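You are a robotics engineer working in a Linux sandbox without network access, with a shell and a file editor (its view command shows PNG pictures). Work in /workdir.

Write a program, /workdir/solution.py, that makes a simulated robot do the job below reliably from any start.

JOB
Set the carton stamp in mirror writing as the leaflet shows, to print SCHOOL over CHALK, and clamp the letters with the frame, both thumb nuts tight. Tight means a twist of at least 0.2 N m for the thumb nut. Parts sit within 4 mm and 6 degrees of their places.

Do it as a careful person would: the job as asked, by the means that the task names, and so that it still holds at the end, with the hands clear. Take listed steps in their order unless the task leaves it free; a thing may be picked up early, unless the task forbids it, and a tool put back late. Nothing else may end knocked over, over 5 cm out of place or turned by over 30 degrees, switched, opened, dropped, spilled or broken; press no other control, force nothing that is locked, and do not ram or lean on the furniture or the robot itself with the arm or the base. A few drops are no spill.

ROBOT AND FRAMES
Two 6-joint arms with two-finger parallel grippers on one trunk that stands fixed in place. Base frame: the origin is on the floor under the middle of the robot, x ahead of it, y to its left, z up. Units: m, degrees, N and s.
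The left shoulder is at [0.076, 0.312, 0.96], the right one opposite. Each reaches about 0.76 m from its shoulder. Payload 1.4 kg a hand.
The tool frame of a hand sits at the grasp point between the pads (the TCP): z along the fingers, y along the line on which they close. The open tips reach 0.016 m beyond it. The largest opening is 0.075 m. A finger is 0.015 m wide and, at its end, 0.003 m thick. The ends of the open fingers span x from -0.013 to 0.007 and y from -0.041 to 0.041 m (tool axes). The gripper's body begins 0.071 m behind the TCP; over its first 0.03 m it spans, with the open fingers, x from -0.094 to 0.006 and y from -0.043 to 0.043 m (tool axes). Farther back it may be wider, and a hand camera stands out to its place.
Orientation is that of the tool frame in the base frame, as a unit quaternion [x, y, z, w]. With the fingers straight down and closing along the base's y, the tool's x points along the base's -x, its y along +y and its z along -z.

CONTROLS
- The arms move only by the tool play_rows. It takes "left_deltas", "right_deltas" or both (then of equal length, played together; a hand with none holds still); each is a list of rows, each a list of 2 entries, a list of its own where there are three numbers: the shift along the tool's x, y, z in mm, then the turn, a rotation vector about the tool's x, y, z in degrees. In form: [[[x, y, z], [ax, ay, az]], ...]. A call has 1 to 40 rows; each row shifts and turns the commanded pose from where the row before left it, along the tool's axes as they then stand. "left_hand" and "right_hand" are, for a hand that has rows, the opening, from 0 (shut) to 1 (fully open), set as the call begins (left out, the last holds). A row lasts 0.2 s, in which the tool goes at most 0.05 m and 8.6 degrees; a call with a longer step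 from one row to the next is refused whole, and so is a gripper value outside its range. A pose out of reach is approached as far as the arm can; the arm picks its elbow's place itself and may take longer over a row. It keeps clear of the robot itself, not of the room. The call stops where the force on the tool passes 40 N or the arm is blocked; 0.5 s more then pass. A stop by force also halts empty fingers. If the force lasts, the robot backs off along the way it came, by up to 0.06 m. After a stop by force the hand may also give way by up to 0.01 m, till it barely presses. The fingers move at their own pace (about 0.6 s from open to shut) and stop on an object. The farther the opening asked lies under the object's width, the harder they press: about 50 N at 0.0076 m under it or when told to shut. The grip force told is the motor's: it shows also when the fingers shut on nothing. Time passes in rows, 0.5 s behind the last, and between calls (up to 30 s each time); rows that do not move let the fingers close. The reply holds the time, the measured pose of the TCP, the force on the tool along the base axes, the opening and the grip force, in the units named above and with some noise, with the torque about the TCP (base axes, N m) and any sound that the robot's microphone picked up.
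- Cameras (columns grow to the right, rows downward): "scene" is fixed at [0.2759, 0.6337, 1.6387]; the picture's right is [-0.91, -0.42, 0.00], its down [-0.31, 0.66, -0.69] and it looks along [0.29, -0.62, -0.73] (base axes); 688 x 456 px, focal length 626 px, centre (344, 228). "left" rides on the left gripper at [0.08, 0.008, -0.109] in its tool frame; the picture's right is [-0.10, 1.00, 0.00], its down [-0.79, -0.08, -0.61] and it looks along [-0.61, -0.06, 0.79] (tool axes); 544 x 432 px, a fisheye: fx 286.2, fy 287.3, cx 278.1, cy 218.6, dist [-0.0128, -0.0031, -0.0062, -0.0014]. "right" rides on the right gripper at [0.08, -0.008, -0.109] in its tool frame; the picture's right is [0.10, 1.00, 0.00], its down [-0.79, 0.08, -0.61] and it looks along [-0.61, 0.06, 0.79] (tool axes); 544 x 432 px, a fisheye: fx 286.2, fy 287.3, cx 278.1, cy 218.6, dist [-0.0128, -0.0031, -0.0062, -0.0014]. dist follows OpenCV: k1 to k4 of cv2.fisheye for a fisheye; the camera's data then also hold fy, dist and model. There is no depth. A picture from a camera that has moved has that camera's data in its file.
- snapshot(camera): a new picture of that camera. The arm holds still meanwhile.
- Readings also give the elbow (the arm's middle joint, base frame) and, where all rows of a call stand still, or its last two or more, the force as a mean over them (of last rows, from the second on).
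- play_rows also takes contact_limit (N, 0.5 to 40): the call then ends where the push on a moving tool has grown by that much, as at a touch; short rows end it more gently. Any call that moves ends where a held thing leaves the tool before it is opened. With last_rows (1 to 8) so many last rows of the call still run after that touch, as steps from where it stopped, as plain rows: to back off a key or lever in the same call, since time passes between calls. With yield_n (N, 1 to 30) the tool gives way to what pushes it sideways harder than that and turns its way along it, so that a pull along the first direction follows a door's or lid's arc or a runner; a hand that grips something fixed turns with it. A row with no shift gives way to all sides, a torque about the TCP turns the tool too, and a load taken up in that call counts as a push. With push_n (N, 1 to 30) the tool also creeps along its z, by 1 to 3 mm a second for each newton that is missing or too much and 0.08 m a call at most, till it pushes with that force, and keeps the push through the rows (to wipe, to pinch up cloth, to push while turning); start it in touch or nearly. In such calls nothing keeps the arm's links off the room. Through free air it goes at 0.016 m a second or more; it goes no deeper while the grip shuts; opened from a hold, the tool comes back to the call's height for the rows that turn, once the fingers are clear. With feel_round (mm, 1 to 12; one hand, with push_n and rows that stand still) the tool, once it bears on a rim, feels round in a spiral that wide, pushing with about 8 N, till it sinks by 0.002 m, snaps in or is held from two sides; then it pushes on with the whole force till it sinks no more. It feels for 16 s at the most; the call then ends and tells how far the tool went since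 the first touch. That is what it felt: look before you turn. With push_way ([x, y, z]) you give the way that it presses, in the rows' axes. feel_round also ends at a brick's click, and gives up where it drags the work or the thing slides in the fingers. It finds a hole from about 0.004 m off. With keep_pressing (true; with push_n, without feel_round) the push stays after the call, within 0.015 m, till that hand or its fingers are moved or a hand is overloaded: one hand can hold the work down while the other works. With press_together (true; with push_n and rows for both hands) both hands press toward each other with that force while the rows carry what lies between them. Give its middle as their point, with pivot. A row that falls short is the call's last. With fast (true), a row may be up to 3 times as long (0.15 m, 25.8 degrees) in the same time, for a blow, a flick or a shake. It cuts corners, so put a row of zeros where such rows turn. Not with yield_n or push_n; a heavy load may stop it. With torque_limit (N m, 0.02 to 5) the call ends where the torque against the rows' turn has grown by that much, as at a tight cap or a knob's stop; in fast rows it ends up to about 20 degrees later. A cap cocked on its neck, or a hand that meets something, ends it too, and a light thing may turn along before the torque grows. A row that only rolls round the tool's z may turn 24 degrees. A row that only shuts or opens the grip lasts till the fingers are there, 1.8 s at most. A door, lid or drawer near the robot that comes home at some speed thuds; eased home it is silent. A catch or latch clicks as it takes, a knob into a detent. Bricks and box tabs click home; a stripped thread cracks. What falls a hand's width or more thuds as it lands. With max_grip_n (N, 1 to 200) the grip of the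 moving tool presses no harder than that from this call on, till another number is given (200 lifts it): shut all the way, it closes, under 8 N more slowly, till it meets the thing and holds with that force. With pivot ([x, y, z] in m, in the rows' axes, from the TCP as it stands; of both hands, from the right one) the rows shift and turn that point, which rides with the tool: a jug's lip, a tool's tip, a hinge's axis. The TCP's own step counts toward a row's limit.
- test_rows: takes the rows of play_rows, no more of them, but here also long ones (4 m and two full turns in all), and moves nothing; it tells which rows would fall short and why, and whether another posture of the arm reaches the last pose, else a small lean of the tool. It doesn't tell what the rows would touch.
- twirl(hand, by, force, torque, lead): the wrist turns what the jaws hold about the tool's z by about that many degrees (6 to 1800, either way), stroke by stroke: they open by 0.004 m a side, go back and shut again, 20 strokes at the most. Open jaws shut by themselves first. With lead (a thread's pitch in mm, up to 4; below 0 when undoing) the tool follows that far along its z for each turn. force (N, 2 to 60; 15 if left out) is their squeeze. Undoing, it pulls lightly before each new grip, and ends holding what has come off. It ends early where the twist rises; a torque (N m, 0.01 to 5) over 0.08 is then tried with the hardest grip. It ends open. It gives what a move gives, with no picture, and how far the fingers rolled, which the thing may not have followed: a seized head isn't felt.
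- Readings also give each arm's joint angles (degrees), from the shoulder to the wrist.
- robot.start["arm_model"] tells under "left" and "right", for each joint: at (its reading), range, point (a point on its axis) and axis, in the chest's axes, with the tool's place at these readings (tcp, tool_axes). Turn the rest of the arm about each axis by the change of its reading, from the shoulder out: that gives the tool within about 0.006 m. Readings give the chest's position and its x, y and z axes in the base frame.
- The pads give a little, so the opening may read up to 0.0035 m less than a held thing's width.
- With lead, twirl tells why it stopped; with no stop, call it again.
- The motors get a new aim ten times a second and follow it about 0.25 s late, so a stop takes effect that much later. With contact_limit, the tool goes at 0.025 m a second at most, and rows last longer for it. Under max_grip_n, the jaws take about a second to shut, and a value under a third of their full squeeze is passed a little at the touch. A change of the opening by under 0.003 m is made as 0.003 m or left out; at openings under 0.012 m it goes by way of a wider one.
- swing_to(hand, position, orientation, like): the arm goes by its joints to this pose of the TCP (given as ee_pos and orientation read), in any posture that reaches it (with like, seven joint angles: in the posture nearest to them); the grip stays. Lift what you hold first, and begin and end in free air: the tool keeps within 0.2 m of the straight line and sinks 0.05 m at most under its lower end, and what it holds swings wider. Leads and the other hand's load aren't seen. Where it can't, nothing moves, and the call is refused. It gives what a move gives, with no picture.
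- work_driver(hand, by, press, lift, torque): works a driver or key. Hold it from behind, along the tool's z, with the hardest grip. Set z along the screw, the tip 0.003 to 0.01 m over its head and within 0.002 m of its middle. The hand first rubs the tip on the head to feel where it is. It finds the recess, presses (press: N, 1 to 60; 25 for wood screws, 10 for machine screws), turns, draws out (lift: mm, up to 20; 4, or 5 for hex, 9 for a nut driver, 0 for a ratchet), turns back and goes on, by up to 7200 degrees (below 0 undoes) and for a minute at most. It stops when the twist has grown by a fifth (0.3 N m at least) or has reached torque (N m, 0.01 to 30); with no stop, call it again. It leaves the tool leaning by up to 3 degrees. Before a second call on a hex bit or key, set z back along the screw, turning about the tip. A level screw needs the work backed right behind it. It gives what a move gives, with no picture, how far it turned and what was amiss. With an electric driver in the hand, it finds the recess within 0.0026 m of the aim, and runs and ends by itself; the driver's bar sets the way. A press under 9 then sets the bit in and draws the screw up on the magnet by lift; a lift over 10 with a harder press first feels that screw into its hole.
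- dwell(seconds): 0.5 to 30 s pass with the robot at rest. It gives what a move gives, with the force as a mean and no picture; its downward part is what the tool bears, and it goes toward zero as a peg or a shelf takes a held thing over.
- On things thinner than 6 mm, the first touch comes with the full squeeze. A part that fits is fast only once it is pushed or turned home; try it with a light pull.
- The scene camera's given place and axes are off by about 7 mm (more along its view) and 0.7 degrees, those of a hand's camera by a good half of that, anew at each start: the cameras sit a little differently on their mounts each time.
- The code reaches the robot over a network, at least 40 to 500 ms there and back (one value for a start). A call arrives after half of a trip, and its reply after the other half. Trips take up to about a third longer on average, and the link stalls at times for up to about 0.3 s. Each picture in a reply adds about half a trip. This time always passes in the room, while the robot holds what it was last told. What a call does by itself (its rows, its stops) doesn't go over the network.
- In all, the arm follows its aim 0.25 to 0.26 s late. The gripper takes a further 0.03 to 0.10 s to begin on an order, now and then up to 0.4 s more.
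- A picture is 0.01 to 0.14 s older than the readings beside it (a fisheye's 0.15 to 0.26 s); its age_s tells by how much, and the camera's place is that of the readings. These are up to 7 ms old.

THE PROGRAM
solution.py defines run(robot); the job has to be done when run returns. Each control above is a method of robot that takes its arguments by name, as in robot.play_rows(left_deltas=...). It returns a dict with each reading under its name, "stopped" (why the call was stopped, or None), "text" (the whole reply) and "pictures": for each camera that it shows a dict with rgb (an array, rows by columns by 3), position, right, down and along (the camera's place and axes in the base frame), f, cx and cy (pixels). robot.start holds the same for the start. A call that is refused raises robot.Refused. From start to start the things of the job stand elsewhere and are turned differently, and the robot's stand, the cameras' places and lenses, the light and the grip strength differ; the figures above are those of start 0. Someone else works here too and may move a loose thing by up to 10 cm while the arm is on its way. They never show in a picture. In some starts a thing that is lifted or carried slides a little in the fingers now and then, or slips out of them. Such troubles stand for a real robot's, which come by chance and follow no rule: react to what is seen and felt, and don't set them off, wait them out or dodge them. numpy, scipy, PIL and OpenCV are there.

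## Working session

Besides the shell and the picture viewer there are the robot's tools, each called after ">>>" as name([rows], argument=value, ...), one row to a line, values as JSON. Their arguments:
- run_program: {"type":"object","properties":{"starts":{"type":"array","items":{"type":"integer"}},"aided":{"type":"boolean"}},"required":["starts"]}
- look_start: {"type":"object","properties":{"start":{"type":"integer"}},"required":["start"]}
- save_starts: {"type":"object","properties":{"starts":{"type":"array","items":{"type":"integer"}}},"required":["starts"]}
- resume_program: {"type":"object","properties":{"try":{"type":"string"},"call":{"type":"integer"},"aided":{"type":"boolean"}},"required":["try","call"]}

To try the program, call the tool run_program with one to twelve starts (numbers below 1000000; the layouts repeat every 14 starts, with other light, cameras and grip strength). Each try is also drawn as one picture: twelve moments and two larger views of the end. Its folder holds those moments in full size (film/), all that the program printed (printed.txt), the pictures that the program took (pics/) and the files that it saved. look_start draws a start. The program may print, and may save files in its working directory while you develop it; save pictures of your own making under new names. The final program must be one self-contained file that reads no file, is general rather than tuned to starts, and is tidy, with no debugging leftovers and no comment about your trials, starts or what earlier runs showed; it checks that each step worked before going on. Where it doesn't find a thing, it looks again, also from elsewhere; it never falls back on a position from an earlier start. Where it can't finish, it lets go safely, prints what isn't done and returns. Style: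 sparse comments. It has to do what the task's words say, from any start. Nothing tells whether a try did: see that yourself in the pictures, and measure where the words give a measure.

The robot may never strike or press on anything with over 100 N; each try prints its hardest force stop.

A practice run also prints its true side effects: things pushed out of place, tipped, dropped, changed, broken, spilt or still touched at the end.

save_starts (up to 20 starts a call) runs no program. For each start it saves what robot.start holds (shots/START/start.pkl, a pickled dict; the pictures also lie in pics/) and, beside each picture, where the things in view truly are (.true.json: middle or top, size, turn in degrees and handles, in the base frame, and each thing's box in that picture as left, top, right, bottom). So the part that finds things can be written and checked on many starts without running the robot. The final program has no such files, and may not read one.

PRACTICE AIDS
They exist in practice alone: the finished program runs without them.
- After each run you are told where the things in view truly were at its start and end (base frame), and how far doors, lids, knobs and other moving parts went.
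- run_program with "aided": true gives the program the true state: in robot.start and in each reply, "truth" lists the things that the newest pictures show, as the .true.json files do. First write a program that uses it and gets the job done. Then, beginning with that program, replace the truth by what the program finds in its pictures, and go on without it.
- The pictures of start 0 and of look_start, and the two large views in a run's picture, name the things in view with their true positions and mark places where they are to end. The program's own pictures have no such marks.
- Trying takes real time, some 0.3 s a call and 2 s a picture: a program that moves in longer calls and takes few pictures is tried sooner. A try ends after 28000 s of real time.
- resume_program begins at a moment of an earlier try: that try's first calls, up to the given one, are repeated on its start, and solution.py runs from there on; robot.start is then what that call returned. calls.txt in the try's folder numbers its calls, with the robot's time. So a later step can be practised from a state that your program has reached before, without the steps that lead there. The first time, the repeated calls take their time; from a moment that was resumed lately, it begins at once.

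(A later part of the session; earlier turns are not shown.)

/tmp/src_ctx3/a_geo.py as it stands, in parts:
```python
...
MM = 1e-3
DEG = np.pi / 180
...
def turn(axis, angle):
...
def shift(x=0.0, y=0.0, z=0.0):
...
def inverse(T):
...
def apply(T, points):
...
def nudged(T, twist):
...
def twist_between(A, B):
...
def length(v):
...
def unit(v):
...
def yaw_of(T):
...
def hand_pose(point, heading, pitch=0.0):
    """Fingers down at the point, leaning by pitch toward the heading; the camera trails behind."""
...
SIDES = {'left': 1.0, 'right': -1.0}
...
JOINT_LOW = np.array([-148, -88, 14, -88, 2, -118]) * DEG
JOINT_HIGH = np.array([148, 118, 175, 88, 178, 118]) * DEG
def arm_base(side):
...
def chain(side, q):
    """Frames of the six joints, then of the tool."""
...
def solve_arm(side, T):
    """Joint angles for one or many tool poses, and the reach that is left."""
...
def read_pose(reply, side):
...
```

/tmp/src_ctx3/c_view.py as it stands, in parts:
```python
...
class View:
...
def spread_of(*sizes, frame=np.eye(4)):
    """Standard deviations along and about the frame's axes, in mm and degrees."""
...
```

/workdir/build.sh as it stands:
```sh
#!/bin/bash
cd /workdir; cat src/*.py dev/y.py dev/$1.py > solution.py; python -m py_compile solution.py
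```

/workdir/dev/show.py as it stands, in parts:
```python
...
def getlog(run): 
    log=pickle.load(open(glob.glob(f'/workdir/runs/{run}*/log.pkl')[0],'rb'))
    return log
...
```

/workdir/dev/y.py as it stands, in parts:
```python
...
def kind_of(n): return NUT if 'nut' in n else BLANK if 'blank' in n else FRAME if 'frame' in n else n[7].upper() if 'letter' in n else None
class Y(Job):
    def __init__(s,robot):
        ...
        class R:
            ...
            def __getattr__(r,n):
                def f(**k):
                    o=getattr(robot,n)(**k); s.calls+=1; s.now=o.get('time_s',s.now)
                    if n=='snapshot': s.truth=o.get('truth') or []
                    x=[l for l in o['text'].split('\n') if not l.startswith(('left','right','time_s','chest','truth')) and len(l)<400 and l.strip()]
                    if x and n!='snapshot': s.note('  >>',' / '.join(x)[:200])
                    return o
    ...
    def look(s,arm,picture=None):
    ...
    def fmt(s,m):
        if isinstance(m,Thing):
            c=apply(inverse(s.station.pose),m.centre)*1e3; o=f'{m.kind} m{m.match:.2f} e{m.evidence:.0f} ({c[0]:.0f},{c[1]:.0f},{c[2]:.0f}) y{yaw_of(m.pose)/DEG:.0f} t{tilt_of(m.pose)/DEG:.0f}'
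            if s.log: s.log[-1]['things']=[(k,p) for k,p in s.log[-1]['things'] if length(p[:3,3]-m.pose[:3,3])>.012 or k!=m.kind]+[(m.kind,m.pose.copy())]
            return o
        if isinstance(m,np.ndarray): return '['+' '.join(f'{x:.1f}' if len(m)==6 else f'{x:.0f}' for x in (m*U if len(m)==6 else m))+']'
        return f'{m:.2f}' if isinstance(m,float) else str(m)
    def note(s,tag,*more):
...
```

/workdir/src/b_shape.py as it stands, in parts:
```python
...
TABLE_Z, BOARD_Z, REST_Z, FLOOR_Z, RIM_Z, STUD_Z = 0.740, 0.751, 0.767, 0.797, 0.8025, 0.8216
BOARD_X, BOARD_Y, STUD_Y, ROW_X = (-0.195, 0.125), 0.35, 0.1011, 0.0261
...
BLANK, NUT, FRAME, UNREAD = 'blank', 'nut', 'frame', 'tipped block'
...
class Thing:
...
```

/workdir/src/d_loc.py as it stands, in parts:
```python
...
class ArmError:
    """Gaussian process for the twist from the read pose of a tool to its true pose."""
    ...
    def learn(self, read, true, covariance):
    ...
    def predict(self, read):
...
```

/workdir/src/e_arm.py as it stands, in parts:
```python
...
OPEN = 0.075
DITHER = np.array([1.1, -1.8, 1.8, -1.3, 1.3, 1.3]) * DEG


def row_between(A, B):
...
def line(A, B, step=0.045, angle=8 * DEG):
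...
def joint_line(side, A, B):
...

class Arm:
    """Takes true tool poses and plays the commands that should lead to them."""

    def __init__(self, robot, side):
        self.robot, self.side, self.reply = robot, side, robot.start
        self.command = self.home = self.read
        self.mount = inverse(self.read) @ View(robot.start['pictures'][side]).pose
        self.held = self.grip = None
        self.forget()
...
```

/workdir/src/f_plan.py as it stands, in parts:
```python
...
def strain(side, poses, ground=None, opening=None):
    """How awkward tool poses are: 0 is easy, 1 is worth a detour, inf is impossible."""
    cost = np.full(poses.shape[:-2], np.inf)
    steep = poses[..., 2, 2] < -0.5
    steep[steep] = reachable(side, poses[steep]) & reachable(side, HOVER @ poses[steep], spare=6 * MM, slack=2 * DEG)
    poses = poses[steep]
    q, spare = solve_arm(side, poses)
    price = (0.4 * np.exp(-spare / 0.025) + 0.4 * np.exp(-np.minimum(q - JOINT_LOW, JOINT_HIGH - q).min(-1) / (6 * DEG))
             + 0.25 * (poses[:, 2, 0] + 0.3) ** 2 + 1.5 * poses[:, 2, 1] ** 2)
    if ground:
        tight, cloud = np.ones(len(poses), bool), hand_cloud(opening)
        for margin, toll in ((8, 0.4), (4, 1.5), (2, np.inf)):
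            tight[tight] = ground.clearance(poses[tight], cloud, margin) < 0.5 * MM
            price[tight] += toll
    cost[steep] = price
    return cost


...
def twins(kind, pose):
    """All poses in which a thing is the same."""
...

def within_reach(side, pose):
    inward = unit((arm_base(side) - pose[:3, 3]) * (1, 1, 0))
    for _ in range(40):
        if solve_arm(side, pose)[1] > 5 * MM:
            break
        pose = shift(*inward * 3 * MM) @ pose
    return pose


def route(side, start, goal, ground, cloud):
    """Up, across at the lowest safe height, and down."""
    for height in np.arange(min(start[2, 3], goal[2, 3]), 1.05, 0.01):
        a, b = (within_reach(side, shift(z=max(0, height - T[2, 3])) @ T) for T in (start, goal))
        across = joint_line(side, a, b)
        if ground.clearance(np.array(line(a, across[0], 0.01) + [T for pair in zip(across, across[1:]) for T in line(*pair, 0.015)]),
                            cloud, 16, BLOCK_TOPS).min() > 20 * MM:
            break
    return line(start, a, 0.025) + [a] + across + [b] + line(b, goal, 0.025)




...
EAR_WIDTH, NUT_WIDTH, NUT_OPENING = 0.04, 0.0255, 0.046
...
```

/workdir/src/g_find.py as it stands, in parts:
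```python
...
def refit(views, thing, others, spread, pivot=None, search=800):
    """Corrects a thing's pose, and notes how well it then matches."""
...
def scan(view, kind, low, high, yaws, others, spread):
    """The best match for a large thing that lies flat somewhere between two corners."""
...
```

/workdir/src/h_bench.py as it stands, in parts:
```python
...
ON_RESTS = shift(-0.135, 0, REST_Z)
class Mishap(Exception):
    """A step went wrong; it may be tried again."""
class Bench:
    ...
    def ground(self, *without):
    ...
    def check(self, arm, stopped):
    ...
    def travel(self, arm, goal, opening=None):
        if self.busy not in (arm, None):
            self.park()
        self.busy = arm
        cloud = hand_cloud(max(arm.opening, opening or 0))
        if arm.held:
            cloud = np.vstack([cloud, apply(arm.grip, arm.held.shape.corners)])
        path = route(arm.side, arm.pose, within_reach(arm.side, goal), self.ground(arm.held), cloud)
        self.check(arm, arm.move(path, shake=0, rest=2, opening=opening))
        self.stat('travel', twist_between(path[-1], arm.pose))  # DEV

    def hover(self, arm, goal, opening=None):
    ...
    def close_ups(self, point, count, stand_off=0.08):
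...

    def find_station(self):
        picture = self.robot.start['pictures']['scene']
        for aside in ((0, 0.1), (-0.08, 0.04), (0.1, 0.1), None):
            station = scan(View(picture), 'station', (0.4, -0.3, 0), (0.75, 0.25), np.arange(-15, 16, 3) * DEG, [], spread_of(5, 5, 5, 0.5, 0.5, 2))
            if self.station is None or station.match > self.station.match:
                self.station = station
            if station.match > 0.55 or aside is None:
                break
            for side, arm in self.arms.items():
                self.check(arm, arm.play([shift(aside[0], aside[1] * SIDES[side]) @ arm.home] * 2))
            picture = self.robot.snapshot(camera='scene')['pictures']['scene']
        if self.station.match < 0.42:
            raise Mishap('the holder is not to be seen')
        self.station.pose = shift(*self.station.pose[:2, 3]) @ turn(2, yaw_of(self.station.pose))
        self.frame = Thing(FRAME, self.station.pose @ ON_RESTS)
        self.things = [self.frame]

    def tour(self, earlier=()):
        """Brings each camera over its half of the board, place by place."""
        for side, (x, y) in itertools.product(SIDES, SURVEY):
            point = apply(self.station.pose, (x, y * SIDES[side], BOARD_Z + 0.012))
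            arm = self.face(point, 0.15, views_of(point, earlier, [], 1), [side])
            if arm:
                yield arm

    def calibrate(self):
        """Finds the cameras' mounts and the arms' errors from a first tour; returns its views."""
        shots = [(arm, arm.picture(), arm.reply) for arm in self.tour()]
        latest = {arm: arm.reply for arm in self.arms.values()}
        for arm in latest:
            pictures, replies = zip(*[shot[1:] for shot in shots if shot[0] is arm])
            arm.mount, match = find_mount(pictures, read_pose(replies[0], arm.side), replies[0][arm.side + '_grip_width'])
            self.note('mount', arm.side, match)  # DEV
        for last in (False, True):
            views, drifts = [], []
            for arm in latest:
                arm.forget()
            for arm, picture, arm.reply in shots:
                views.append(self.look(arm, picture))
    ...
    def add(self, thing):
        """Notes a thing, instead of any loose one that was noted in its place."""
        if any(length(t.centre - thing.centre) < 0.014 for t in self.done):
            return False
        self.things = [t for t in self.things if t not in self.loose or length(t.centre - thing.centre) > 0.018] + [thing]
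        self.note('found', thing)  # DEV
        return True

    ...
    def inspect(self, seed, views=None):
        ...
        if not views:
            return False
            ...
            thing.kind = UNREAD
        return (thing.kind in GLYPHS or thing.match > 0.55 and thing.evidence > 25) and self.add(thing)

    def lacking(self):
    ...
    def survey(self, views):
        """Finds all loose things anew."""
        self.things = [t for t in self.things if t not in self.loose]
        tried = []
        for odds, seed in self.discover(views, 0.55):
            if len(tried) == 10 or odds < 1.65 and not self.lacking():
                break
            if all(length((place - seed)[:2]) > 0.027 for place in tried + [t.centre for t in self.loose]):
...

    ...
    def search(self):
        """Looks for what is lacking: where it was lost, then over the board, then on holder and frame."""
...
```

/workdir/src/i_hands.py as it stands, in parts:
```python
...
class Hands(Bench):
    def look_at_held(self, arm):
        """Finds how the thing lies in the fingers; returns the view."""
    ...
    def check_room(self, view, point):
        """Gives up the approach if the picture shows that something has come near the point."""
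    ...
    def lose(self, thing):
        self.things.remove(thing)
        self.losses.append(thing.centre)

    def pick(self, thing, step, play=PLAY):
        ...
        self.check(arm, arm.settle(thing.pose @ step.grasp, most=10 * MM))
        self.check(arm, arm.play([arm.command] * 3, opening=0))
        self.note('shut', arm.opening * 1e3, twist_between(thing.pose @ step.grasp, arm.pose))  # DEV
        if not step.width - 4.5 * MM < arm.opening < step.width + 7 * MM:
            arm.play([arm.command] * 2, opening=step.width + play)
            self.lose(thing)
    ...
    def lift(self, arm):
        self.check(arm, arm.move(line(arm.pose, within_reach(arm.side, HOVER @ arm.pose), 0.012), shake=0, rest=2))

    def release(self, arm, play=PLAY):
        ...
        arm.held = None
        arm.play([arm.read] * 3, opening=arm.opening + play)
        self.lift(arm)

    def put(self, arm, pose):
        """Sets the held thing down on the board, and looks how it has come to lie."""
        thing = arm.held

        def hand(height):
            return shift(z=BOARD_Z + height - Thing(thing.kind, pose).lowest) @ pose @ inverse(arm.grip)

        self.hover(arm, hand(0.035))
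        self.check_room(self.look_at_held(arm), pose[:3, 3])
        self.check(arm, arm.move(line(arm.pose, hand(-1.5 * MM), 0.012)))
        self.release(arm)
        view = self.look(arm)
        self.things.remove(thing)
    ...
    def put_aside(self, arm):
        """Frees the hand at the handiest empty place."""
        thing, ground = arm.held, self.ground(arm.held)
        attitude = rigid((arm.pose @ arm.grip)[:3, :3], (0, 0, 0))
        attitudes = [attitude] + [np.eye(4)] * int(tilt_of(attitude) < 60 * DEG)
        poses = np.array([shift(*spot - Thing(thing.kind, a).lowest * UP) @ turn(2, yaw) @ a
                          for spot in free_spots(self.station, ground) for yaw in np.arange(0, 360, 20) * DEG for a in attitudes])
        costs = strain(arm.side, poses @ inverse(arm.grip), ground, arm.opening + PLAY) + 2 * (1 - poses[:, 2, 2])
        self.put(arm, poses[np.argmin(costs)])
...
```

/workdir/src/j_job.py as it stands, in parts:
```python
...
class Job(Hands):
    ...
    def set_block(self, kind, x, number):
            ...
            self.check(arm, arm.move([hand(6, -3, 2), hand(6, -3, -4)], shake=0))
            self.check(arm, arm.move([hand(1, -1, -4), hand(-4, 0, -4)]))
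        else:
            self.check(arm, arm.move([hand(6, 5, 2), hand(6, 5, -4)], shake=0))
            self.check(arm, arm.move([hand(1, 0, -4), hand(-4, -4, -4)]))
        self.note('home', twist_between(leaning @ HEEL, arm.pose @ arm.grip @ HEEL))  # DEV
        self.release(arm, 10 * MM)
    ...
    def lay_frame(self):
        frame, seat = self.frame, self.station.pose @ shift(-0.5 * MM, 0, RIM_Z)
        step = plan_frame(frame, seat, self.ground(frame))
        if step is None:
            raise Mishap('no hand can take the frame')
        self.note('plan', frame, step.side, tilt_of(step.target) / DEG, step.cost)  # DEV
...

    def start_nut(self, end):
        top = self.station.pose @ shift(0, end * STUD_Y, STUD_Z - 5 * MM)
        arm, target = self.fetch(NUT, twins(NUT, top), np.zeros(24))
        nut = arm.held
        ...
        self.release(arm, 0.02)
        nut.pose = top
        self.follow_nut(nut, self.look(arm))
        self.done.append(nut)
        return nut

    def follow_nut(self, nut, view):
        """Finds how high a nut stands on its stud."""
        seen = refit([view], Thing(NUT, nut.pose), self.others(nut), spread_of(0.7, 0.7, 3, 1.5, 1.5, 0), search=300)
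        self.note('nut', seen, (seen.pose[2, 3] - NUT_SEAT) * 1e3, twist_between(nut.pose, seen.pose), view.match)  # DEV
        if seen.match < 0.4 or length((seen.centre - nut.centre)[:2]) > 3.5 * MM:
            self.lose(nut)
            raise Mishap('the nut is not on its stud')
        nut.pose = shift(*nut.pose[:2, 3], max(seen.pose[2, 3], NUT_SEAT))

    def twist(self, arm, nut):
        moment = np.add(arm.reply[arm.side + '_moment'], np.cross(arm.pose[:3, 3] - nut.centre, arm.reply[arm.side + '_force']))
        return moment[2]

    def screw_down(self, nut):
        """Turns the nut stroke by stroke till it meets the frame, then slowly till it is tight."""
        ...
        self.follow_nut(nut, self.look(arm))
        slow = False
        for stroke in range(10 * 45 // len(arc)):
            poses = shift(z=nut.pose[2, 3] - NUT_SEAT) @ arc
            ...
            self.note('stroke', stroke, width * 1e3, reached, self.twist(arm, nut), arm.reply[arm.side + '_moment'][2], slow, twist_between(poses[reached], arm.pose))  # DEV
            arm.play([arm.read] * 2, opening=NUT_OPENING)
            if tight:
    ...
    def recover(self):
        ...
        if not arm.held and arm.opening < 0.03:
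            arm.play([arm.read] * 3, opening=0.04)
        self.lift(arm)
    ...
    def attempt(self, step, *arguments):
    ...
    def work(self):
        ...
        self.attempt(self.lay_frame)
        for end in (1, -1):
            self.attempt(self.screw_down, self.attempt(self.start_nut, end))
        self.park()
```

```bash
cd /workdir && python - <<'EOF'
def sub(p,*pairs):
    p='/workdir/'+p; s=open(p).read()
    for a,b in zip(pairs[::2],pairs[1::2]):
        assert s.count(a)==1,(p,a,s.count(a)); s=s.replace(a,b)
    open(p,'w').write(s)
open('/workdir/dev/ed.py','w').write('''def sub(p,*pairs):
    p='/workdir/'+p; s=open(p).read()
    for a,b in zip(pairs[::2],pairs[1::2]):
        assert s.count(a)==1,(p,a,s.count(a)); s=s.replace(a,b)
    open(p,'w').write(s)
def between(p,a,b,new):
    p='/workdir/'+p; s=open(p).read(); i=s.index(a); j=s.index(b,i) if b else len(s)
    open(p,'w').write(s[:i]+new+s[j:])
''')
exec(open('/workdir/dev/ed.py').read())
between('src/f_plan.py','def within_reach','def route','')
between('src/e_arm.py','class Arm:',None,'''def within_reach(side, pose, spare=5 * MM):
    inward = unit((arm_base(side) - pose[:3, 3]) * (1, 1, 0))
    for _ in range(60):
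        if solve_arm(side, pose)[1] > spare:
            break
        pose = shift(*inward * 2 * MM) @ pose
    return pose


class Arm:
    """Takes true tool poses and plays the commands that should lead to them."""

    def __init__(self, robot, side):
        self.robot, self.side, self.reply = robot, side, robot.start
        self.command, self.bias = self.read, np.zeros(6)
        self.home = hand_pose((0.28, 0.42 * SIDES[side], 1.0), 0)
        self.mount = inverse(self.read) @ View(robot.start['pictures'][side]).pose
        self.held = self.grip = None
        self.forget()

    def forget(self):
        self.error, self.fix = ArmError(self.side), (self.read, np.zeros(6))

    @property
    def read(self):
        return read_pose(self.reply, self.side)

    @property
    def opening(self):
        return self.reply[self.side + '_grip_width']

    def offset(self, read):
        """The model's twist from read to true, plus what the last picture showed beyond it if that was near."""
        near = np.exp(-(length(twist_between(read, self.fix[0]) * [1, 1, 1, 0.2, 0.2, 0.2]) / 0.08) ** 2)
        return self.error.predict(read)[0] + self.fix[1] * near * 0.7

    @property
    def pose(self):
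        return nudged(self.read, self.offset(self.read))

    def command_for(self, pose):
        read = nudged(pose, -self.offset(nudged(pose, -self.offset(pose))))
        return within_reach(self.side, nudged(read, self.bias), 2 * MM)

    def saw(self, pose, covariance):
        self.error.learn(self.read, pose, covariance)
        self.fix = self.read, twist_between(self.read, pose) - self.error.predict(self.read)[0]

    def dither(self, command, count=6):
        """A fading shake that lets the sticking joints settle on the command."""
        q = solve_arm(self.side, command)[0]
        back = inverse(chain(self.side, q)[-1]) @ command
        shaken = [np.clip(q + DITHER * (1 - k / count) * (-1) ** k, np.minimum(q, JOINT_LOW), np.maximum(q, JOINT_HIGH)) for k in range(count)]
        return [chain(self.side, angles)[-1] @ back for angles in shaken] + [command]

    def play(self, commands, opening=None, **options):
        """Returns why the arm stopped early, or None."""
        steps = [self.command]
        for command in commands:
            steps += line(steps[-1], command, 0.049, 8.5 * DEG)
        if opening is not None:
            options[self.side + '_hand'] = float(np.clip(opening / OPEN, 0, 1))
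        for k in range(0, len(steps) - 1, 40):
            part = steps[k:k + 41]
            self.reply = self.robot.play_rows(**{self.side + '_deltas': [row_between(*pair) for pair in zip(part, part[1:])]}, **options)
            stopped = self.reply['stopped'] or ('the pose is out of reach' if 'out of reach' in self.reply['text'] else None)
            self.command = self.read if stopped else part[-1]
            if stopped:
                return stopped
        return None

    def move(self, poses, shake=True, rest=1, **options):
        commands = [self.command_for(pose) for pose in poses]
        return self.play(commands + (self.dither(commands[-1]) if shake else []) + commands[-1:] * rest, **options)

    def settle(self, goal, tolerance=2 * MM, most=np.inf):
        """Goes to a goal in free air and learns what the command is off by; a miss beyond the most means a touch."""
        for _ in range(3):
            stopped = self.move(line(self.pose, goal, 0.02))
            miss = twist_between(self.pose, goal)
            if stopped or length(miss[:3]) > most:
                return stopped or 'something is in the way'
            self.bias = np.clip(self.bias + miss * (0.6 if length(miss[:3]) < 4 * MM else 0.9), -MOST_BIAS, MOST_BIAS)
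            if length(miss[:3]) < tolerance:
                break
        return None

    def shut(self):
        return self.play([self.command] * 3, opening=0)

    def open(self, opening):
        """Lets go, and stops pressing on anything."""
        return self.play([within_reach(self.side, nudged(self.read, self.bias), 2 * MM)] * 3, opening=opening)

    def picture(self):
        return self.robot.snapshot(camera=self.side)['pictures'][self.side]


''')
sub('src/e_arm.py',"DITHER = np.array([1.1, -1.8, 1.8, -1.3, 1.3, 1.3]) * DEG\n","DITHER = np.array([1.1, -1.8, 1.8, -1.3, 1.3, 1.3]) * DEG\nMOST_BIAS = np.repeat([0.02, 4 * DEG], 3)\n")
sub('src/f_plan.py',"""    steep = poses[..., 2, 2] < -0.5
""","""    across = -SIDES[side] * (poses[..., 1, 3] - 0.1 * poses[..., 1, 2])
    steep = (poses[..., 2, 2] < -0.5) & (across < 0.18)
""")
between('src/h_bench.py','    def find_station','    def tour','''    def find_station(self):
        """Finds the holder in the scene camera; the arms make way, to one side and another if need be."""
        best = Thing('station', np.eye(4))
        for x, y in ((0, 0), (-0.06, 0.1), (0.02, -0.24), (0, 0)):
            for side, arm in self.arms.items():
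                self.check(arm, arm.move(joint_line(side, arm.pose, shift(x, y * SIDES[side]) @ arm.home), shake=False, rest=2))
            if best.match < 0.6:
                view = View(self.robot.snapshot(camera='scene')['pictures']['scene'])
                seen = scan(view, 'station', (0.4, -0.3, 0), (0.75, 0.25), np.arange(-15, 16, 3) * DEG, [], spread_of(5, 5, 5, 0.5, 0.5, 2))
                self.note('station', seen.match)  # DEV
                best = max(best, seen, key=lambda thing: thing.match)
            if best.match >= 0.6 and x == 0:
                break
        if best.match < 0.42:
            raise Mishap('the holder is not to be seen')
        self.station = Thing('station', shift(*best.pose[:2, 3]) @ turn(2, yaw_of(best.pose)))
        self.frame = Thing(FRAME, self.station.pose @ ON_RESTS)
        self.things = [self.frame]

    def find_frame(self):
        """Looks for the frame round about where it was last seen."""
        frame, middle = self.frame, self.frame.centre
        self.things = [t for t in self.things if t is not frame]
        views = self.close_ups(middle, 3, 0.14)
        others, spread = self.others(), spread_of(6, 6, 8, 5, 5, 5)
        found = [refit(views, Thing(FRAME, frame.pose), others, spread, search=5000)]
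        for view, level in itertools.product(views[:2], (REST_Z, BOARD_Z, RIM_Z + 0.012)):
            if max(thing.match for thing in found) < 0.55:
                seen = scan(view, FRAME, (*middle[:2] - 0.11, level), middle[:2] + 0.11, np.arange(0, 180, 6) * DEG, others, spread)
                found.append(refit(views, seen, others, spread, search=3000))
        seen = max(found, key=lambda thing: thing.evidence)
        self.note('frame', seen)  # DEV
        if seen.match < 0.42:
            raise Mishap('the frame is not to be found')
        frame.pose = seen.pose
        self.things.append(frame)

''')
sub('src/h_bench.py',"arm.move(path, shake=0, rest=2, opening=opening)","arm.move(path, shake=False, rest=2, opening=opening)",
"""        if any(length(t.centre - thing.centre) < 0.014 for t in self.done):
            return False
""","""        if any(length(t.centre - thing.centre) < 0.014 for t in self.done):
            return False
        if any(t.kind == thing.kind and length(t.centre - thing.centre) < 0.006 for t in self.loose):
            return True
""",
"""        self.things = [t for t in self.things if t not in self.loose]
        tried = []
""","""        self.things = [t for t in self.things if t not in self.loose]
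        if self.frame not in self.done and refit(views, self.frame, self.others(self.frame), spread_of(1, 1, 1, 0.3, 0.3, 1), search=0).match < 0.35:
            self.find_frame()
        tried = []
""","thing.match > 0.55 and thing.evidence > 25","thing.match > 0.55 and thing.evidence > 30")
sub('src/i_hands.py',"""        self.things.remove(thing)
        self.losses.append(thing.centre)
""","""        self.things, self.done = ([t for t in things if t is not thing] for things in (self.things, self.done))
        self.losses.append(thing.centre)
""","arm.play([arm.command] * 3, opening=0)","arm.shut()","arm.play([arm.command] * 2, opening=step.width + play)","arm.open(step.width + play)",
"arm.play([arm.read] * 3, opening=arm.opening + play)","arm.open(arm.opening + play)","0.012), shake=0, rest=2","0.012), shake=False, rest=2",
'''    def put(self, arm, pose):
        """Sets the held thing down on the board, and looks how it has come to lie."""
        thing = arm.held

        def hand(height):
            return shift(z=BOARD_Z + height - Thing(thing.kind, pose).lowest) @ pose @ inverse(arm.grip)

        self.hover(arm, hand(0.035))
        self.check_room(self.look_at_held(arm), pose[:3, 3])
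        self.check(arm, arm.move(line(arm.pose, hand(-1.5 * MM), 0.012)))
        self.release(arm)
''','''    def set_down(self, arm, pose, level):
        def hand(height):
            return shift(z=level + height - Thing(arm.held.kind, pose).lowest) @ pose @ inverse(arm.grip)

        self.hover(arm, hand(0.035))
        self.check_room(self.look_at_held(arm), pose[:3, 3])
        self.check(arm, arm.move(line(arm.pose, hand(-1.5 * MM), 0.012)))
        self.release(arm)

    def put(self, arm, pose):
        """Sets the held thing down on the board, and looks how it has come to lie."""
        thing = arm.held
        self.set_down(arm, pose, BOARD_Z)
''',
'''        thing, ground = arm.held, self.ground(arm.held)
''','''        thing, ground = arm.held, self.ground(arm.held)
        if thing is self.frame:
            rests = twins(FRAME, self.station.pose @ ON_RESTS)
            self.set_down(arm, max(rests, key=lambda pose: pose[:3, 0] @ (arm.pose @ arm.grip)[:3, 0]), REST_Z)
            return
''')
s=open('/workdir/src/j_job.py').read().replace('shake=0','shake=False'); open('/workdir/src/j_job.py','w').write(s)
sub('src/j_job.py',"""            self.check(arm, arm.move([hand(1, -1, -4), hand(-4, 0, -4)]))
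""","""            self.check(arm, arm.move([hand(0, -1, -3), hand(-6, 0, -3)]))
""","""            self.check(arm, arm.move([hand(1, 0, -4), hand(-4, -4, -4)]))
""","""            self.check(arm, arm.move([hand(0, 4, -3), hand(-6, 2, -3), hand(-6, -4, -3)]))
""","""        frame, seat = self.frame, self.station.pose @ shift(-0.5 * MM, 0, RIM_Z)
""","""        frame, seat = self.frame, self.station.pose @ shift(-0.5 * MM, 0, RIM_Z)
        if frame not in self.things:
            self.find_frame()
""","""    def start_nut(self, end):
        top = self.station.pose @ shift(0, end * STUD_Y, STUD_Z - 5 * MM)
""","""    def start_nut(self, top):
""","""        nut.pose = top
        self.follow_nut(nut, self.look(arm))
        self.done.append(nut)
        return nut

    def follow_nut(self, nut, view):
        \"\"\"Finds how high a nut stands on its stud.\"\"\"
        seen = refit([view], Thing(NUT, nut.pose), self.others(nut), spread_of(0.7, 0.7, 3, 1.5, 1.5, 0), search=300)
""","""        return nut

    def fit_nut(self, end, slow=False):
        top = self.station.pose @ shift(0, end * STUD_Y, STUD_Z - 5 * MM)
        if self.lacking():
            self.search()
        nut = next((t for t in self.things if t.kind == NUT and length((t.centre - top[:3, 3])[:2]) < 3.5 * MM), None) or self.start_nut(top)
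        if nut not in self.done:
            nut.pose = top.copy()
            self.done.append(nut)
        self.screw_down(nut, slow)

    def follow_nut(self, nut, view):
        \"\"\"Finds how high a nut stands on its stud.\"\"\"
        seen = refit([view], Thing(NUT, nut.pose), self.others(nut), spread_of(0.7, 0.7, 3, 1.5, 1.5, 0), search=300)
""","def screw_down(self, nut):","def screw_down(self, nut, slow):","        slow = False\n","",
"self.check(arm, arm.play([arm.command] * 3, opening=0))","self.check(arm, arm.shut())","arm.play([arm.read] * 2, opening=NUT_OPENING)","arm.open(NUT_OPENING)",
"arm.play([arm.read] * 3, opening=0.04)","arm.open(0.04)",
"""        for end in (1, -1):
            self.attempt(self.screw_down, self.attempt(self.start_nut, end))
""","""        for end, slow in ((1, False), (-1, False), (1, True)):
            self.attempt(self.fit_nut, end, slow)
""")
sub('dev/y.py',"if not l.startswith(('left','right','time_s','chest','truth')) and len(l)<400 and l.strip()]","if not l.startswith(('left_','right_','left joints','right joints','time_s','chest','truth')) and len(l)<600 and l.strip()]",
"c=apply(inverse(s.station.pose),m.centre)*1e3","c=apply(inverse(s.station.pose),m.centre)*1e3")
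EOF
./build.sh full && echo built
cat > dev/n.sh <<'EOF'
#!/bin/bash
# n.sh run from to : notes between sim times
cut -c1-${4:-170} /workdir/runs/$1*/notes.txt | awk -v a=$2 -v b=$3 '$1>=a && $1<=b'
EOF
chmod +x dev/n.sh
```

```text
built
```

>>> run_program(starts=[3,8], aided=true)

```text
start 3: the program ran to its end; ended at 2155 s after 847 calls; force stops 0; side effects: none; picture: runs/021_start3/film.png
truly, at the start (base frame, m): letter s block middle [0.588, -0.271, 0.766], turned -8.0 degrees; letter c block middle [0.532, 0.303, 0.766], turned -7.0 degrees; letter h block middle [0.651, -0.189, 0.766], turned 48.0 degrees; letter o block middle [0.487, 0.32, 0.766], turned 27.0 degrees; letter o block middle [0.408, -0.201, 0.766], turned 9.0 degrees; letter l block middle [0.447, 0.201, 0.766], turned -86.0 degrees; letter c block middle [0.631, 0.225, 0.766], turned -159.0 degrees; letter h block middle [0.637, -0.261, 0.766], turned -20.0 degrees; letter a block middle [0.566, -0.362, 0.766], turned 38.0 degrees; letter l block middle [0.517, 0.37, 0.755], turned -21.0 degrees; letter k block middle [0.606, 0.313, 0.766], turned 96.0 degrees; blank block middle [0.483, 0.252, 0.764], turned 82.0 degrees; clamp frame middle [0.42, -0.02, 0.771], turned -90.0 degrees; thumb nut middle [0.473, 0.368, 0.747], turned 19.0 degrees; thumb nut middle [0.406, -0.353, 0.758], turned 58.0 degrees; letter e block middle [0.49, -0.26, 0.766], turned -90.0 degrees
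truly, at the end (base frame, m): letter s block middle [0.581, -0.07, 0.812], turned -91.0 degrees; letter c block middle [0.529, -0.069, 0.812], turned -90.0 degrees; letter h block middle [0.581, -0.031, 0.812], turned 89.0 degrees; letter o block middle [0.582, 0.009, 0.812], turned -91.0 degrees; letter o block middle [0.582, -0.011, 0.812], turned 89.0 degrees; letter l block middle [0.582, 0.029, 0.812], turned -90.0 degrees; letter c block middle [0.581, -0.051, 0.812], turned -91.0 degrees; letter h block middle [0.529, -0.049, 0.812], turned 90.0 degrees; letter a block middle [0.53, -0.03, 0.812], turned -90.0 degrees; letter l block middle [0.53, -0.01, 0.812], turned -90.0 degrees; letter k block middle [0.53, 0.01, 0.812], turned -90.0 degrees; blank block middle [0.53, 0.03, 0.81], turned -90.0 degrees; clamp frame middle [0.556, -0.021, 0.807], turned -91.0 degrees; thumb nut middle [0.566, -0.119, 0.822], turned 44.0 degrees; thumb nut middle [0.556, 0.081, 0.818], turned -5.0 degrees; letter r block middle [0.49, -0.2, 0.766], turned 0.0 degrees
348 c143 #43 MISHAP the O does not sit in its place
861 c365 #89 MISHAP the nut is not on its stud
908 c379 #93 MISHAP the left arm stopped: something is in the way
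1258 c519 #106 MISHAP the left arm stopped: something is in the way
1434 c594 #124 MISHAP the nut is not on its stud
1585 c643 #146 MISHAP the left arm stopped: the pose is out of reach
1762 c699 #171 MISHAP the left arm stopped: the pose is out of reach
1875 c738 #188 MISHAP the right arm stopped: the pose is out of reach
1966 c772 #203 MISHAP the right arm stopped: the pose is out of reach
2051 c809 #212 MISHAP the nut is not on its stud
2155 c847 #229 MISHAP the right arm stopped: the pose is out of reach
GAVE UP the right arm stopped: the pose is out of reach

start 8: the program ran to its end; ended at 1702 s after 665 calls; force stops 0; side effects: none; picture: runs/021_start8/film.png
truly, at the start (base frame, m): letter s block middle [0.645, -0.109, 0.766], turned -98.0 degrees; letter c block middle [0.532, 0.21, 0.766], turned -72.0 degrees; letter h block middle [0.616, -0.238, 0.766], turned -160.0 degrees; letter o block middle [0.441, 0.216, 0.766], turned 73.0 degrees; letter o block middle [0.536, -0.316, 0.766], turned -169.0 degrees; letter l block middle [0.507, 0.111, 0.766], turned -107.0 degrees; letter c block middle [0.561, 0.101, 0.766], turned -54.0 degrees; letter h block middle [0.435, -0.223, 0.766], turned -175.0 degrees; letter a block middle [0.452, -0.441, 0.76], turned -145.0 degrees; letter l block middle [0.629, 0.196, 0.766], turned -70.0 degrees; letter k block middle [0.398, 0.309, 0.75], turned 119.0 degrees; blank block middle [0.424, 0.104, 0.764], turned 122.0 degrees; clamp frame middle [0.42, -0.07, 0.771], turned -90.0 degrees; thumb nut middle [0.495, 0.275, 0.758], turned 4.0 degrees; thumb nut middle [0.519, -0.403, 0.758], turned -14.0 degrees; letter e block middle [0.49, -0.31, 0.766], turned -90.0 degrees
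truly, at the end (base frame, m): letter s block middle [0.58, -0.121, 0.812], turned -90.0 degrees; letter c block middle [0.58, -0.102, 0.812], turned -90.0 degrees; letter h block middle [0.58, -0.082, 0.812], turned -90.0 degrees; letter o block middle [0.581, -0.042, 0.812], turned -91.0 degrees; letter o block middle [0.58, -0.062, 0.812], turned -90.0 degrees; letter l block middle [0.581, -0.022, 0.812], turned -91.0 degrees; letter c block middle [0.528, -0.121, 0.812], turned -91.0 degrees; letter h block middle [0.528, -0.101, 0.812], turned -91.0 degrees; letter a block middle [0.528, -0.081, 0.812], turned -91.0 degrees; letter l block middle [0.528, -0.062, 0.812], turned -91.0 degrees; letter k block middle [0.529, -0.042, 0.812], turned -91.0 degrees; blank block middle [0.529, -0.021, 0.81], turned 90.0 degrees; clamp frame middle [0.555, -0.071, 0.807], turned -90.0 degrees; thumb nut middle [0.593, 0.023, 0.758], turned 78.0 degrees; thumb nut middle [0.519, -0.403, 0.758], turned -14.0 degrees; carton stamp mount middle [0.554, -0.071, 0.787], turned -90.0 degrees
454 c178 #57 MISHAP the O has slid in the fingers
624 c258 #75 MISHAP the A is not where it was
1018 c420 #109 MISHAP the nut is not on its stud
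1133 c458 #125 MISHAP the left arm stopped: the pose is out of reach
1221 c491 #139 MISHAP the right arm stopped: the pose is out of reach
1356 c540 #151 MISHAP the nut is not on its stud
1484 c587 #163 MISHAP the nut is not on its stud
1575 c620 #177 MISHAP the right arm stopped: the pose is out of reach
1702 c665 #189 MISHAP the nut is not on its stud
GAVE UP the nut is not on its stud
```

```bash
cd /workdir; dev/n.sh 021_start3 770 1440 150 | grep -v 'found\|doubt'
```

```text
771 c326 #82 sits blank m0.71 e18 (-27,50,810) y-0 t1 [-0.7 -0.1 0.5 0.1 0.7 -0.2] 0.76
771 c326 #82 plan frame m0.61 e332 (-135,0,771) y-0 t0 right 0.00 0.16
785 c330 #83 pick frame m0.64 e50 (-135,0,771) y-0 t0 [-0.1 0.3 -0.0 0.0 0.1 0.1] 0.68
792 c333 #83 shut 39.40 [-0.1 -0.3 -0.1 -0.1 0.1 0.0]
801 c337 #84 held frame m0.38 e-0 (-0,2,849) y0 t0 [-1.2 0.7 1.0 -0.4 -0.2 -0.4] 0.61
804 c339 #85 held frame m0.36 e-3 (-0,0,839) y-0 t0 [0.3 0.1 -0.3 -0.0 0.1 -0.0] 0.62
811 c342 #85 lower [-0.6 0.1 31.1 0.1 0.3 0.0]
813 c343 #85 lower [-0.3 -0.3 22.6 -0.1 0.0 -0.1]
816 c344 #85 lower [-0.0 -0.2 17.4 0.2 -0.5 0.1]
818 c345 #85 lower [-0.4 -0.5 7.2 0.0 -0.1 -0.0]
820 c346 #85 lower [-0.2 0.2 1.3 0.0 -0.3 -0.1]
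823 c349 #86 sits frame m0.60 e25 (-1,1,807) y-0 t0 [-0.1 0.5 1.1 0.0 -0.0 -0.1] 0.66
823 c349 #86 plan nut m0.82 e53 (-82,389,749) y-0 t0 left True 0.05
835 c353 #87 pick nut m0.79 e26 (-82,388,748) y90 t1 [0.5 -0.9 -0.6 0.2 0.8 0.7] 0.56
840 c355 #87 shut 23.00 [0.3 -1.0 1.2 0.1 -0.2 -0.3]
846 c358 #88 held nut m0.66 e16 (-2,103,851) y60 t1 [0.4 0.1 1.3 -0.5 0.2 0.3] 0.54
855 c362 #88 arc left 16 40.00
861 c365 #89 nut nut m0.23 e-9 (0,101,823) y-0 t1 5.33 [0.4 -0.4 -1.1 0.7 -0.4 0.0] 0.58
861 c365 #89 MISHAP the nut is not on its stud
882 c373 #92 inspect nut m0.59 e36 (11,96,822) y161 t49
882 c373 #92 plan nut m0.59 e36 (11,96,822) y161 t49 left False 2.42
905 c378 #93 pick nut m0.63 e19 (10,95,821) y-112 t48 [-0.6 -1.0 -0.4 -0.6 -1.1 1.2] 0.55
908 c379 #93 MISHAP the left arm stopped: something is in the way
910 c380 #93 plan nut m0.59 e36 (10,95,821) y-112 t48 left False 2.54
917 c384 #94 pick nut m0.59 e14 (10,95,822) y-112 t48 [-0.4 -0.4 0.5 0.3 0.4 -0.2] 0.56
922 c386 #94 shut 23.40 [-0.8 0.0 -0.1 -0.1 0.2 0.1]
928 c389 #95 held nut m0.64 e17 (-115,195,796) y-60 t21 [-1.4 0.2 0.5 0.0 -2.0 -0.2] 0.65
949 c399 #99 inspect nut m0.51 e22 (-120,192,759) y-0 t0
949 c399 #99 plan nut m0.74 e42 (-149,-333,759) y0 t0 right True 0.22
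970 c404 #100 pick nut m0.72 e22 (-149,-333,759) y136 t0 [-0.3 -0.6 0.6 0.1 0.2 0.7] 0.76
976 c406 #100 shut 24.30 [0.1 0.1 0.3 -0.0 -0.0 0.0]
983 c409 #101 held nut m0.62 e16 (-1,102,846) y120 t1 [-1.0 0.0 1.6 -0.1 -0.9 0.0] 0.58
997 c415 #101 arc left 16 40.00
1009 c419 #102 nut nut m0.65 e18 (-1,102,824) y-0 t1 5.81 [-0.6 0.6 -0.6 0.3 -0.5 0.0] 0.61
1018 c422 #102 stroke 0 24.30 15 0.05 0.01 False [0.9 1.2 0.9 0.7 -0.2 0.6]
1031 c427 #102 stroke 1 23.00 15 0.08 0.05 False [0.9 1.0 4.4 0.4 -0.3 0.7]
1046 c433 #102 stroke 2 24.60 15 -0.02 0.01 False [0.9 1.0 -0.0 0.6 -0.2 0.7]
1061 c439 #102 stroke 3 24.60 15 0.08 0.03 False [0.1 2.7 -0.3 1.0 -0.2 0.9]
1067 c442 #103 nut nut m0.66 e19 (-1,102,823) y-0 t0 4.90 [-0.9 1.2 0.4 0.3 -0.2 -0.0] 0.63
1074 c445 #103 stroke 4 23.00 15 0.11 0.07 False [0.9 1.7 1.8 0.5 -0.4 0.8]
1088 c450 #103 stroke 5 24.60 15 0.20 0.12 False [1.0 2.0 1.8 0.6 -0.2 0.9]
1103 c456 #103 stroke 6 24.30 15 0.10 0.04 False [1.2 2.1 0.2 0.8 -0.4 0.7]
1120 c463 #103 stroke 7 23.00 15 0.06 0.03 False [1.0 1.4 0.8 0.6 -0.1 0.6]
1126 c466 #104 nut nut m0.65 e18 (-1,102,821) y0 t0 3.08 [-1.2 1.3 -0.5 0.2 0.2 0.0] 0.53
1134 c469 #104 stroke 8 24.60 15 0.12 0.04 False [1.0 4.3 -0.1 1.3 -0.2 0.7]
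1152 c476 #104 stroke 9 24.60 15 0.06 0.01 False [0.9 2.9 1.3 1.3 -0.4 0.7]
1165 c481 #104 stroke 10 23.00 15 0.12 0.06 False [0.2 3.4 1.3 0.9 -0.4 1.1]
1178 c486 #104 stroke 11 24.60 15 0.11 0.05 False [0.7 2.3 1.2 0.7 -0.2 0.9]
1183 c489 #105 nut nut m0.67 e20 (-1,102,820) y0 t0 1.84 [-1.0 1.0 0.1 -0.3 -0.2 -0.0] 0.57
1191 c492 #105 stroke 12 24.30 15 0.09 0.03 False [1.0 2.7 0.5 1.0 -0.3 0.9]
1206 c498 #105 stroke 13 23.00 15 0.08 0.06 False [0.4 2.6 1.5 0.8 -0.3 1.0]
1219 c503 #105 stroke 14 24.60 15 0.13 0.08 False [0.8 2.7 -0.3 0.7 -0.3 1.1]
1232 c508 #105 stroke 15 24.30 15 0.11 0.05 False [1.0 3.2 1.9 0.7 -0.4 0.5]
1238 c511 #106 nut nut m0.72 e23 (-1,102,818) y0 t0 0.18 [-1.0 1.4 -0.3 -0.1 0.4 0.0] 0.56
1251 c516 #106 stroke 16 23.00 15 0.11 0.06 False [0.9 2.0 5.5 0.5 -0.3 0.9]
1258 c519 #106 MISHAP the left arm stopped: something is in the way
1275 c526 #109 inspect nut m0.40 e2 (-120,196,758) y0 t0
1325 c547 #119 arc left 16 40.00
1345 c551 #120 nut nut m0.75 e24 (-1,103,818) y0 t0 0.17 [-1.1 1.4 0.2 -0.3 -0.0 0.0] 0.62
1356 c555 #120 stroke 0 24.60 15 0.16 0.09 False [1.1 2.4 0.0 0.9 -0.2 1.3]
1368 c560 #120   >> stopped in row 7 (left hand): the torque grew by the amount asked; the commanded pose is now the measured one
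1368 c560 #120 stroke 1 24.30 6 -0.03 -0.03 True [1.2 0.9 -1.0 0.0 -0.5 0.3]
1388 c573 #120 tighten [3 26 23 24 34 44 52]
1388 c573 #120 stroke 2 23.40 3 0.52 0.50 True [1.7 2.2 -0.1 -0.2 -1.0 -0.6]
1391 c576 #121 nut nut m0.68 e18 (-0,102,817) y0 t1 -0.39 [-0.3 0.6 -0.4 -0.9 -1.0 -0.0] 0.56
1391 c576 #121 plan nut m0.69 e73 (-121,194,759) y0 t0 right True 0.10
1407 c581 #122 pick nut m0.73 e23 (-120,192,759) y135 t1 [0.7 -1.4 -0.3 -1.1 1.0 0.1] 0.79
1411 c583 #122 shut 25.00 [-0.7 0.5 -1.0 -0.3 -0.1 0.0]
1420 c587 #123 held nut m0.66 e19 (-1,-99,854) y105 t2 [-1.0 0.1 -0.5 -0.3 -2.1 0.1] 0.71
1428 c591 #123 arc right 16 35.00
1434 c594 #124 nut nut m0.19 e-11 (1,-101,822) y-0 t1 4.74 [1.1 -0.3 -1.7 1.0 0.3 0.0] 0.62
1434 c594 #124 MISHAP the nut is not on its stud
```

```bash
cd /workdir; dev/n.sh 021_start8 990 1140 190 | grep -v 'doubt'
```

```text
990 c407 #107 pick nut m0.71 e22 (-61,346,760) y59 t1 [-1.2 0.7 0.6 0.3 0.4 -1.5] 0.49
994 c409 #107 shut 24.40 [0.2 0.1 1.1 0.0 0.0 0.2]
1000 c412 #108 held nut m0.66 e19 (1,100,849) y60 t1 [0.2 -0.1 2.5 -0.2 -0.5 0.1] 0.52
1012 c417 #108 arc left 16 45.00
1018 c420 #109 nut nut m0.38 e0 (0,101,827) y0 t0 9.49 [0.1 -0.1 3.1 0.0 0.4 -0.0] 0.60
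1018 c420 #109 MISHAP the nut is not on its stud
1039 c428 #112 inspect nut m0.54 e29 (11,100,822) y-91 t50
1092 c450 #122 found E m0.64 e127 (-65,-241,766) y-0 t1
1092 c450 #122 found nut m0.78 e72 (-37,-333,759) y-0 t1
1092 c450 #122 found R m0.64 e90 (-65,-180,766) y90 t1
1121 c457 #125 inspect nut m0.31 e-13 (-185,351,751) y13 t62
1133 c458 #125   >> left hand out of reach, approached as far as the arm can: row 20 (row 20: the arm would meet the robot's body; short by 0.018 m and 3.0 degrees)
1133 c458 #125 MISHAP the left arm stopped: the pose is out of reach
```

```bash
cd /workdir/dev; export OMP_NUM_THREADS=1 OPENBLAS_NUM_THREADS=1; cat > tr.py <<'EOF'
from show import *
run=sys.argv[1]; log=getlog(run); tags=sys.argv[2].split(','); kinds=sys.argv[3].split(',')
M=[t['centre'] for l in log for t in l['truth'] if 'mount' in t['name']]
F=[t['centre'] for l in log for t in l['truth'] if 'frame' in t['name']][0]; S=np.array([F[0]+.135,F[1],0]); print(S,M[:1],M[-1:])
for i,l in enumerate(log):
    if l['tag'] in tags:
        st=[p for k,p in l['things'] if k=='station'][0]; k,p=l['things'][-1]; t=Thing(k,p); c=apply(inverse(st),t.centre)
        if k not in kinds and kinds!=['all']: continue
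        near=[u for u in l['truth'] if kind_of(u['name'])==k and length(u['centre']-S-c)<.03]
        print(i,l['tag'],k,(c*1e3).round(1),*[f"true {((u['centre']-S)*1e3).round(0)} tilt {u['tilt']} yaw {u['yaw']}" for u in near])
EOF
python tr.py 021_start3 held,nut,MISHAP nut; python tr.py 021_start8 held,nut,MISHAP nut; python show.py 021_start3 88 89 101 102
```

```text
[ 0.55 -0.02  0.  ] [[0.555, -0.02, 0.787]] [[0.555, -0.02, 0.787]]
89 MISHAP nut [  0.4 100.6 823. ] true [ 10.  95. 822.] tilt 49 yaw 7.0
95 held nut [-115.2  195.1  796.2] true [-117.  194.  797.] tilt 22 yaw 51.0
106 MISHAP nut [ -1.  102.5 817.9] true [  1. 100. 819.] tilt 0 yaw -63.0
124 MISHAP nut [   1.1 -101.5  822.4] true [ 11. -99. 822.] tilt 50 yaw 44.0
171 MISHAP nut [-187.5  358.9  751.3]
208 held nut [-161.4 -150.3  797.4] true [-163. -151.  797.] tilt 15 yaw -6.0
212 MISHAP nut [   1.2 -101.4  822.2] true [ 11. -99. 822.] tilt 49 yaw 44.0
[ 0.55 -0.07  0.  ] [[0.555, -0.07, 0.787]] [[0.554, -0.071, 0.787]]
109 MISHAP nut [  0.1 101.  827.2] true [ 11.  98. 822.] tilt 50 yaw 21.0
125 MISHAP nut [-185.   351.1  750.8]
144 held nut [-155.9  149.3  793.2] true [-159.  148.  794.] tilt 18 yaw 10.0
151 MISHAP nut [  0.4 100.1 820.2] true [ 11.  96. 822.] tilt 47 yaw 76.0
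156 held nut [-157.5  152.1  798. ] true [-160.  150.  797.] tilt 10 yaw 101.0
163 MISHAP nut [  0.3 100.  819.4] true [ 11.  98. 822.] tilt 51 yaw 135.0
182 held nut [-158.9  150.2  792.9] true [-162.  149.  793.] tilt 19 yaw 160.0
```

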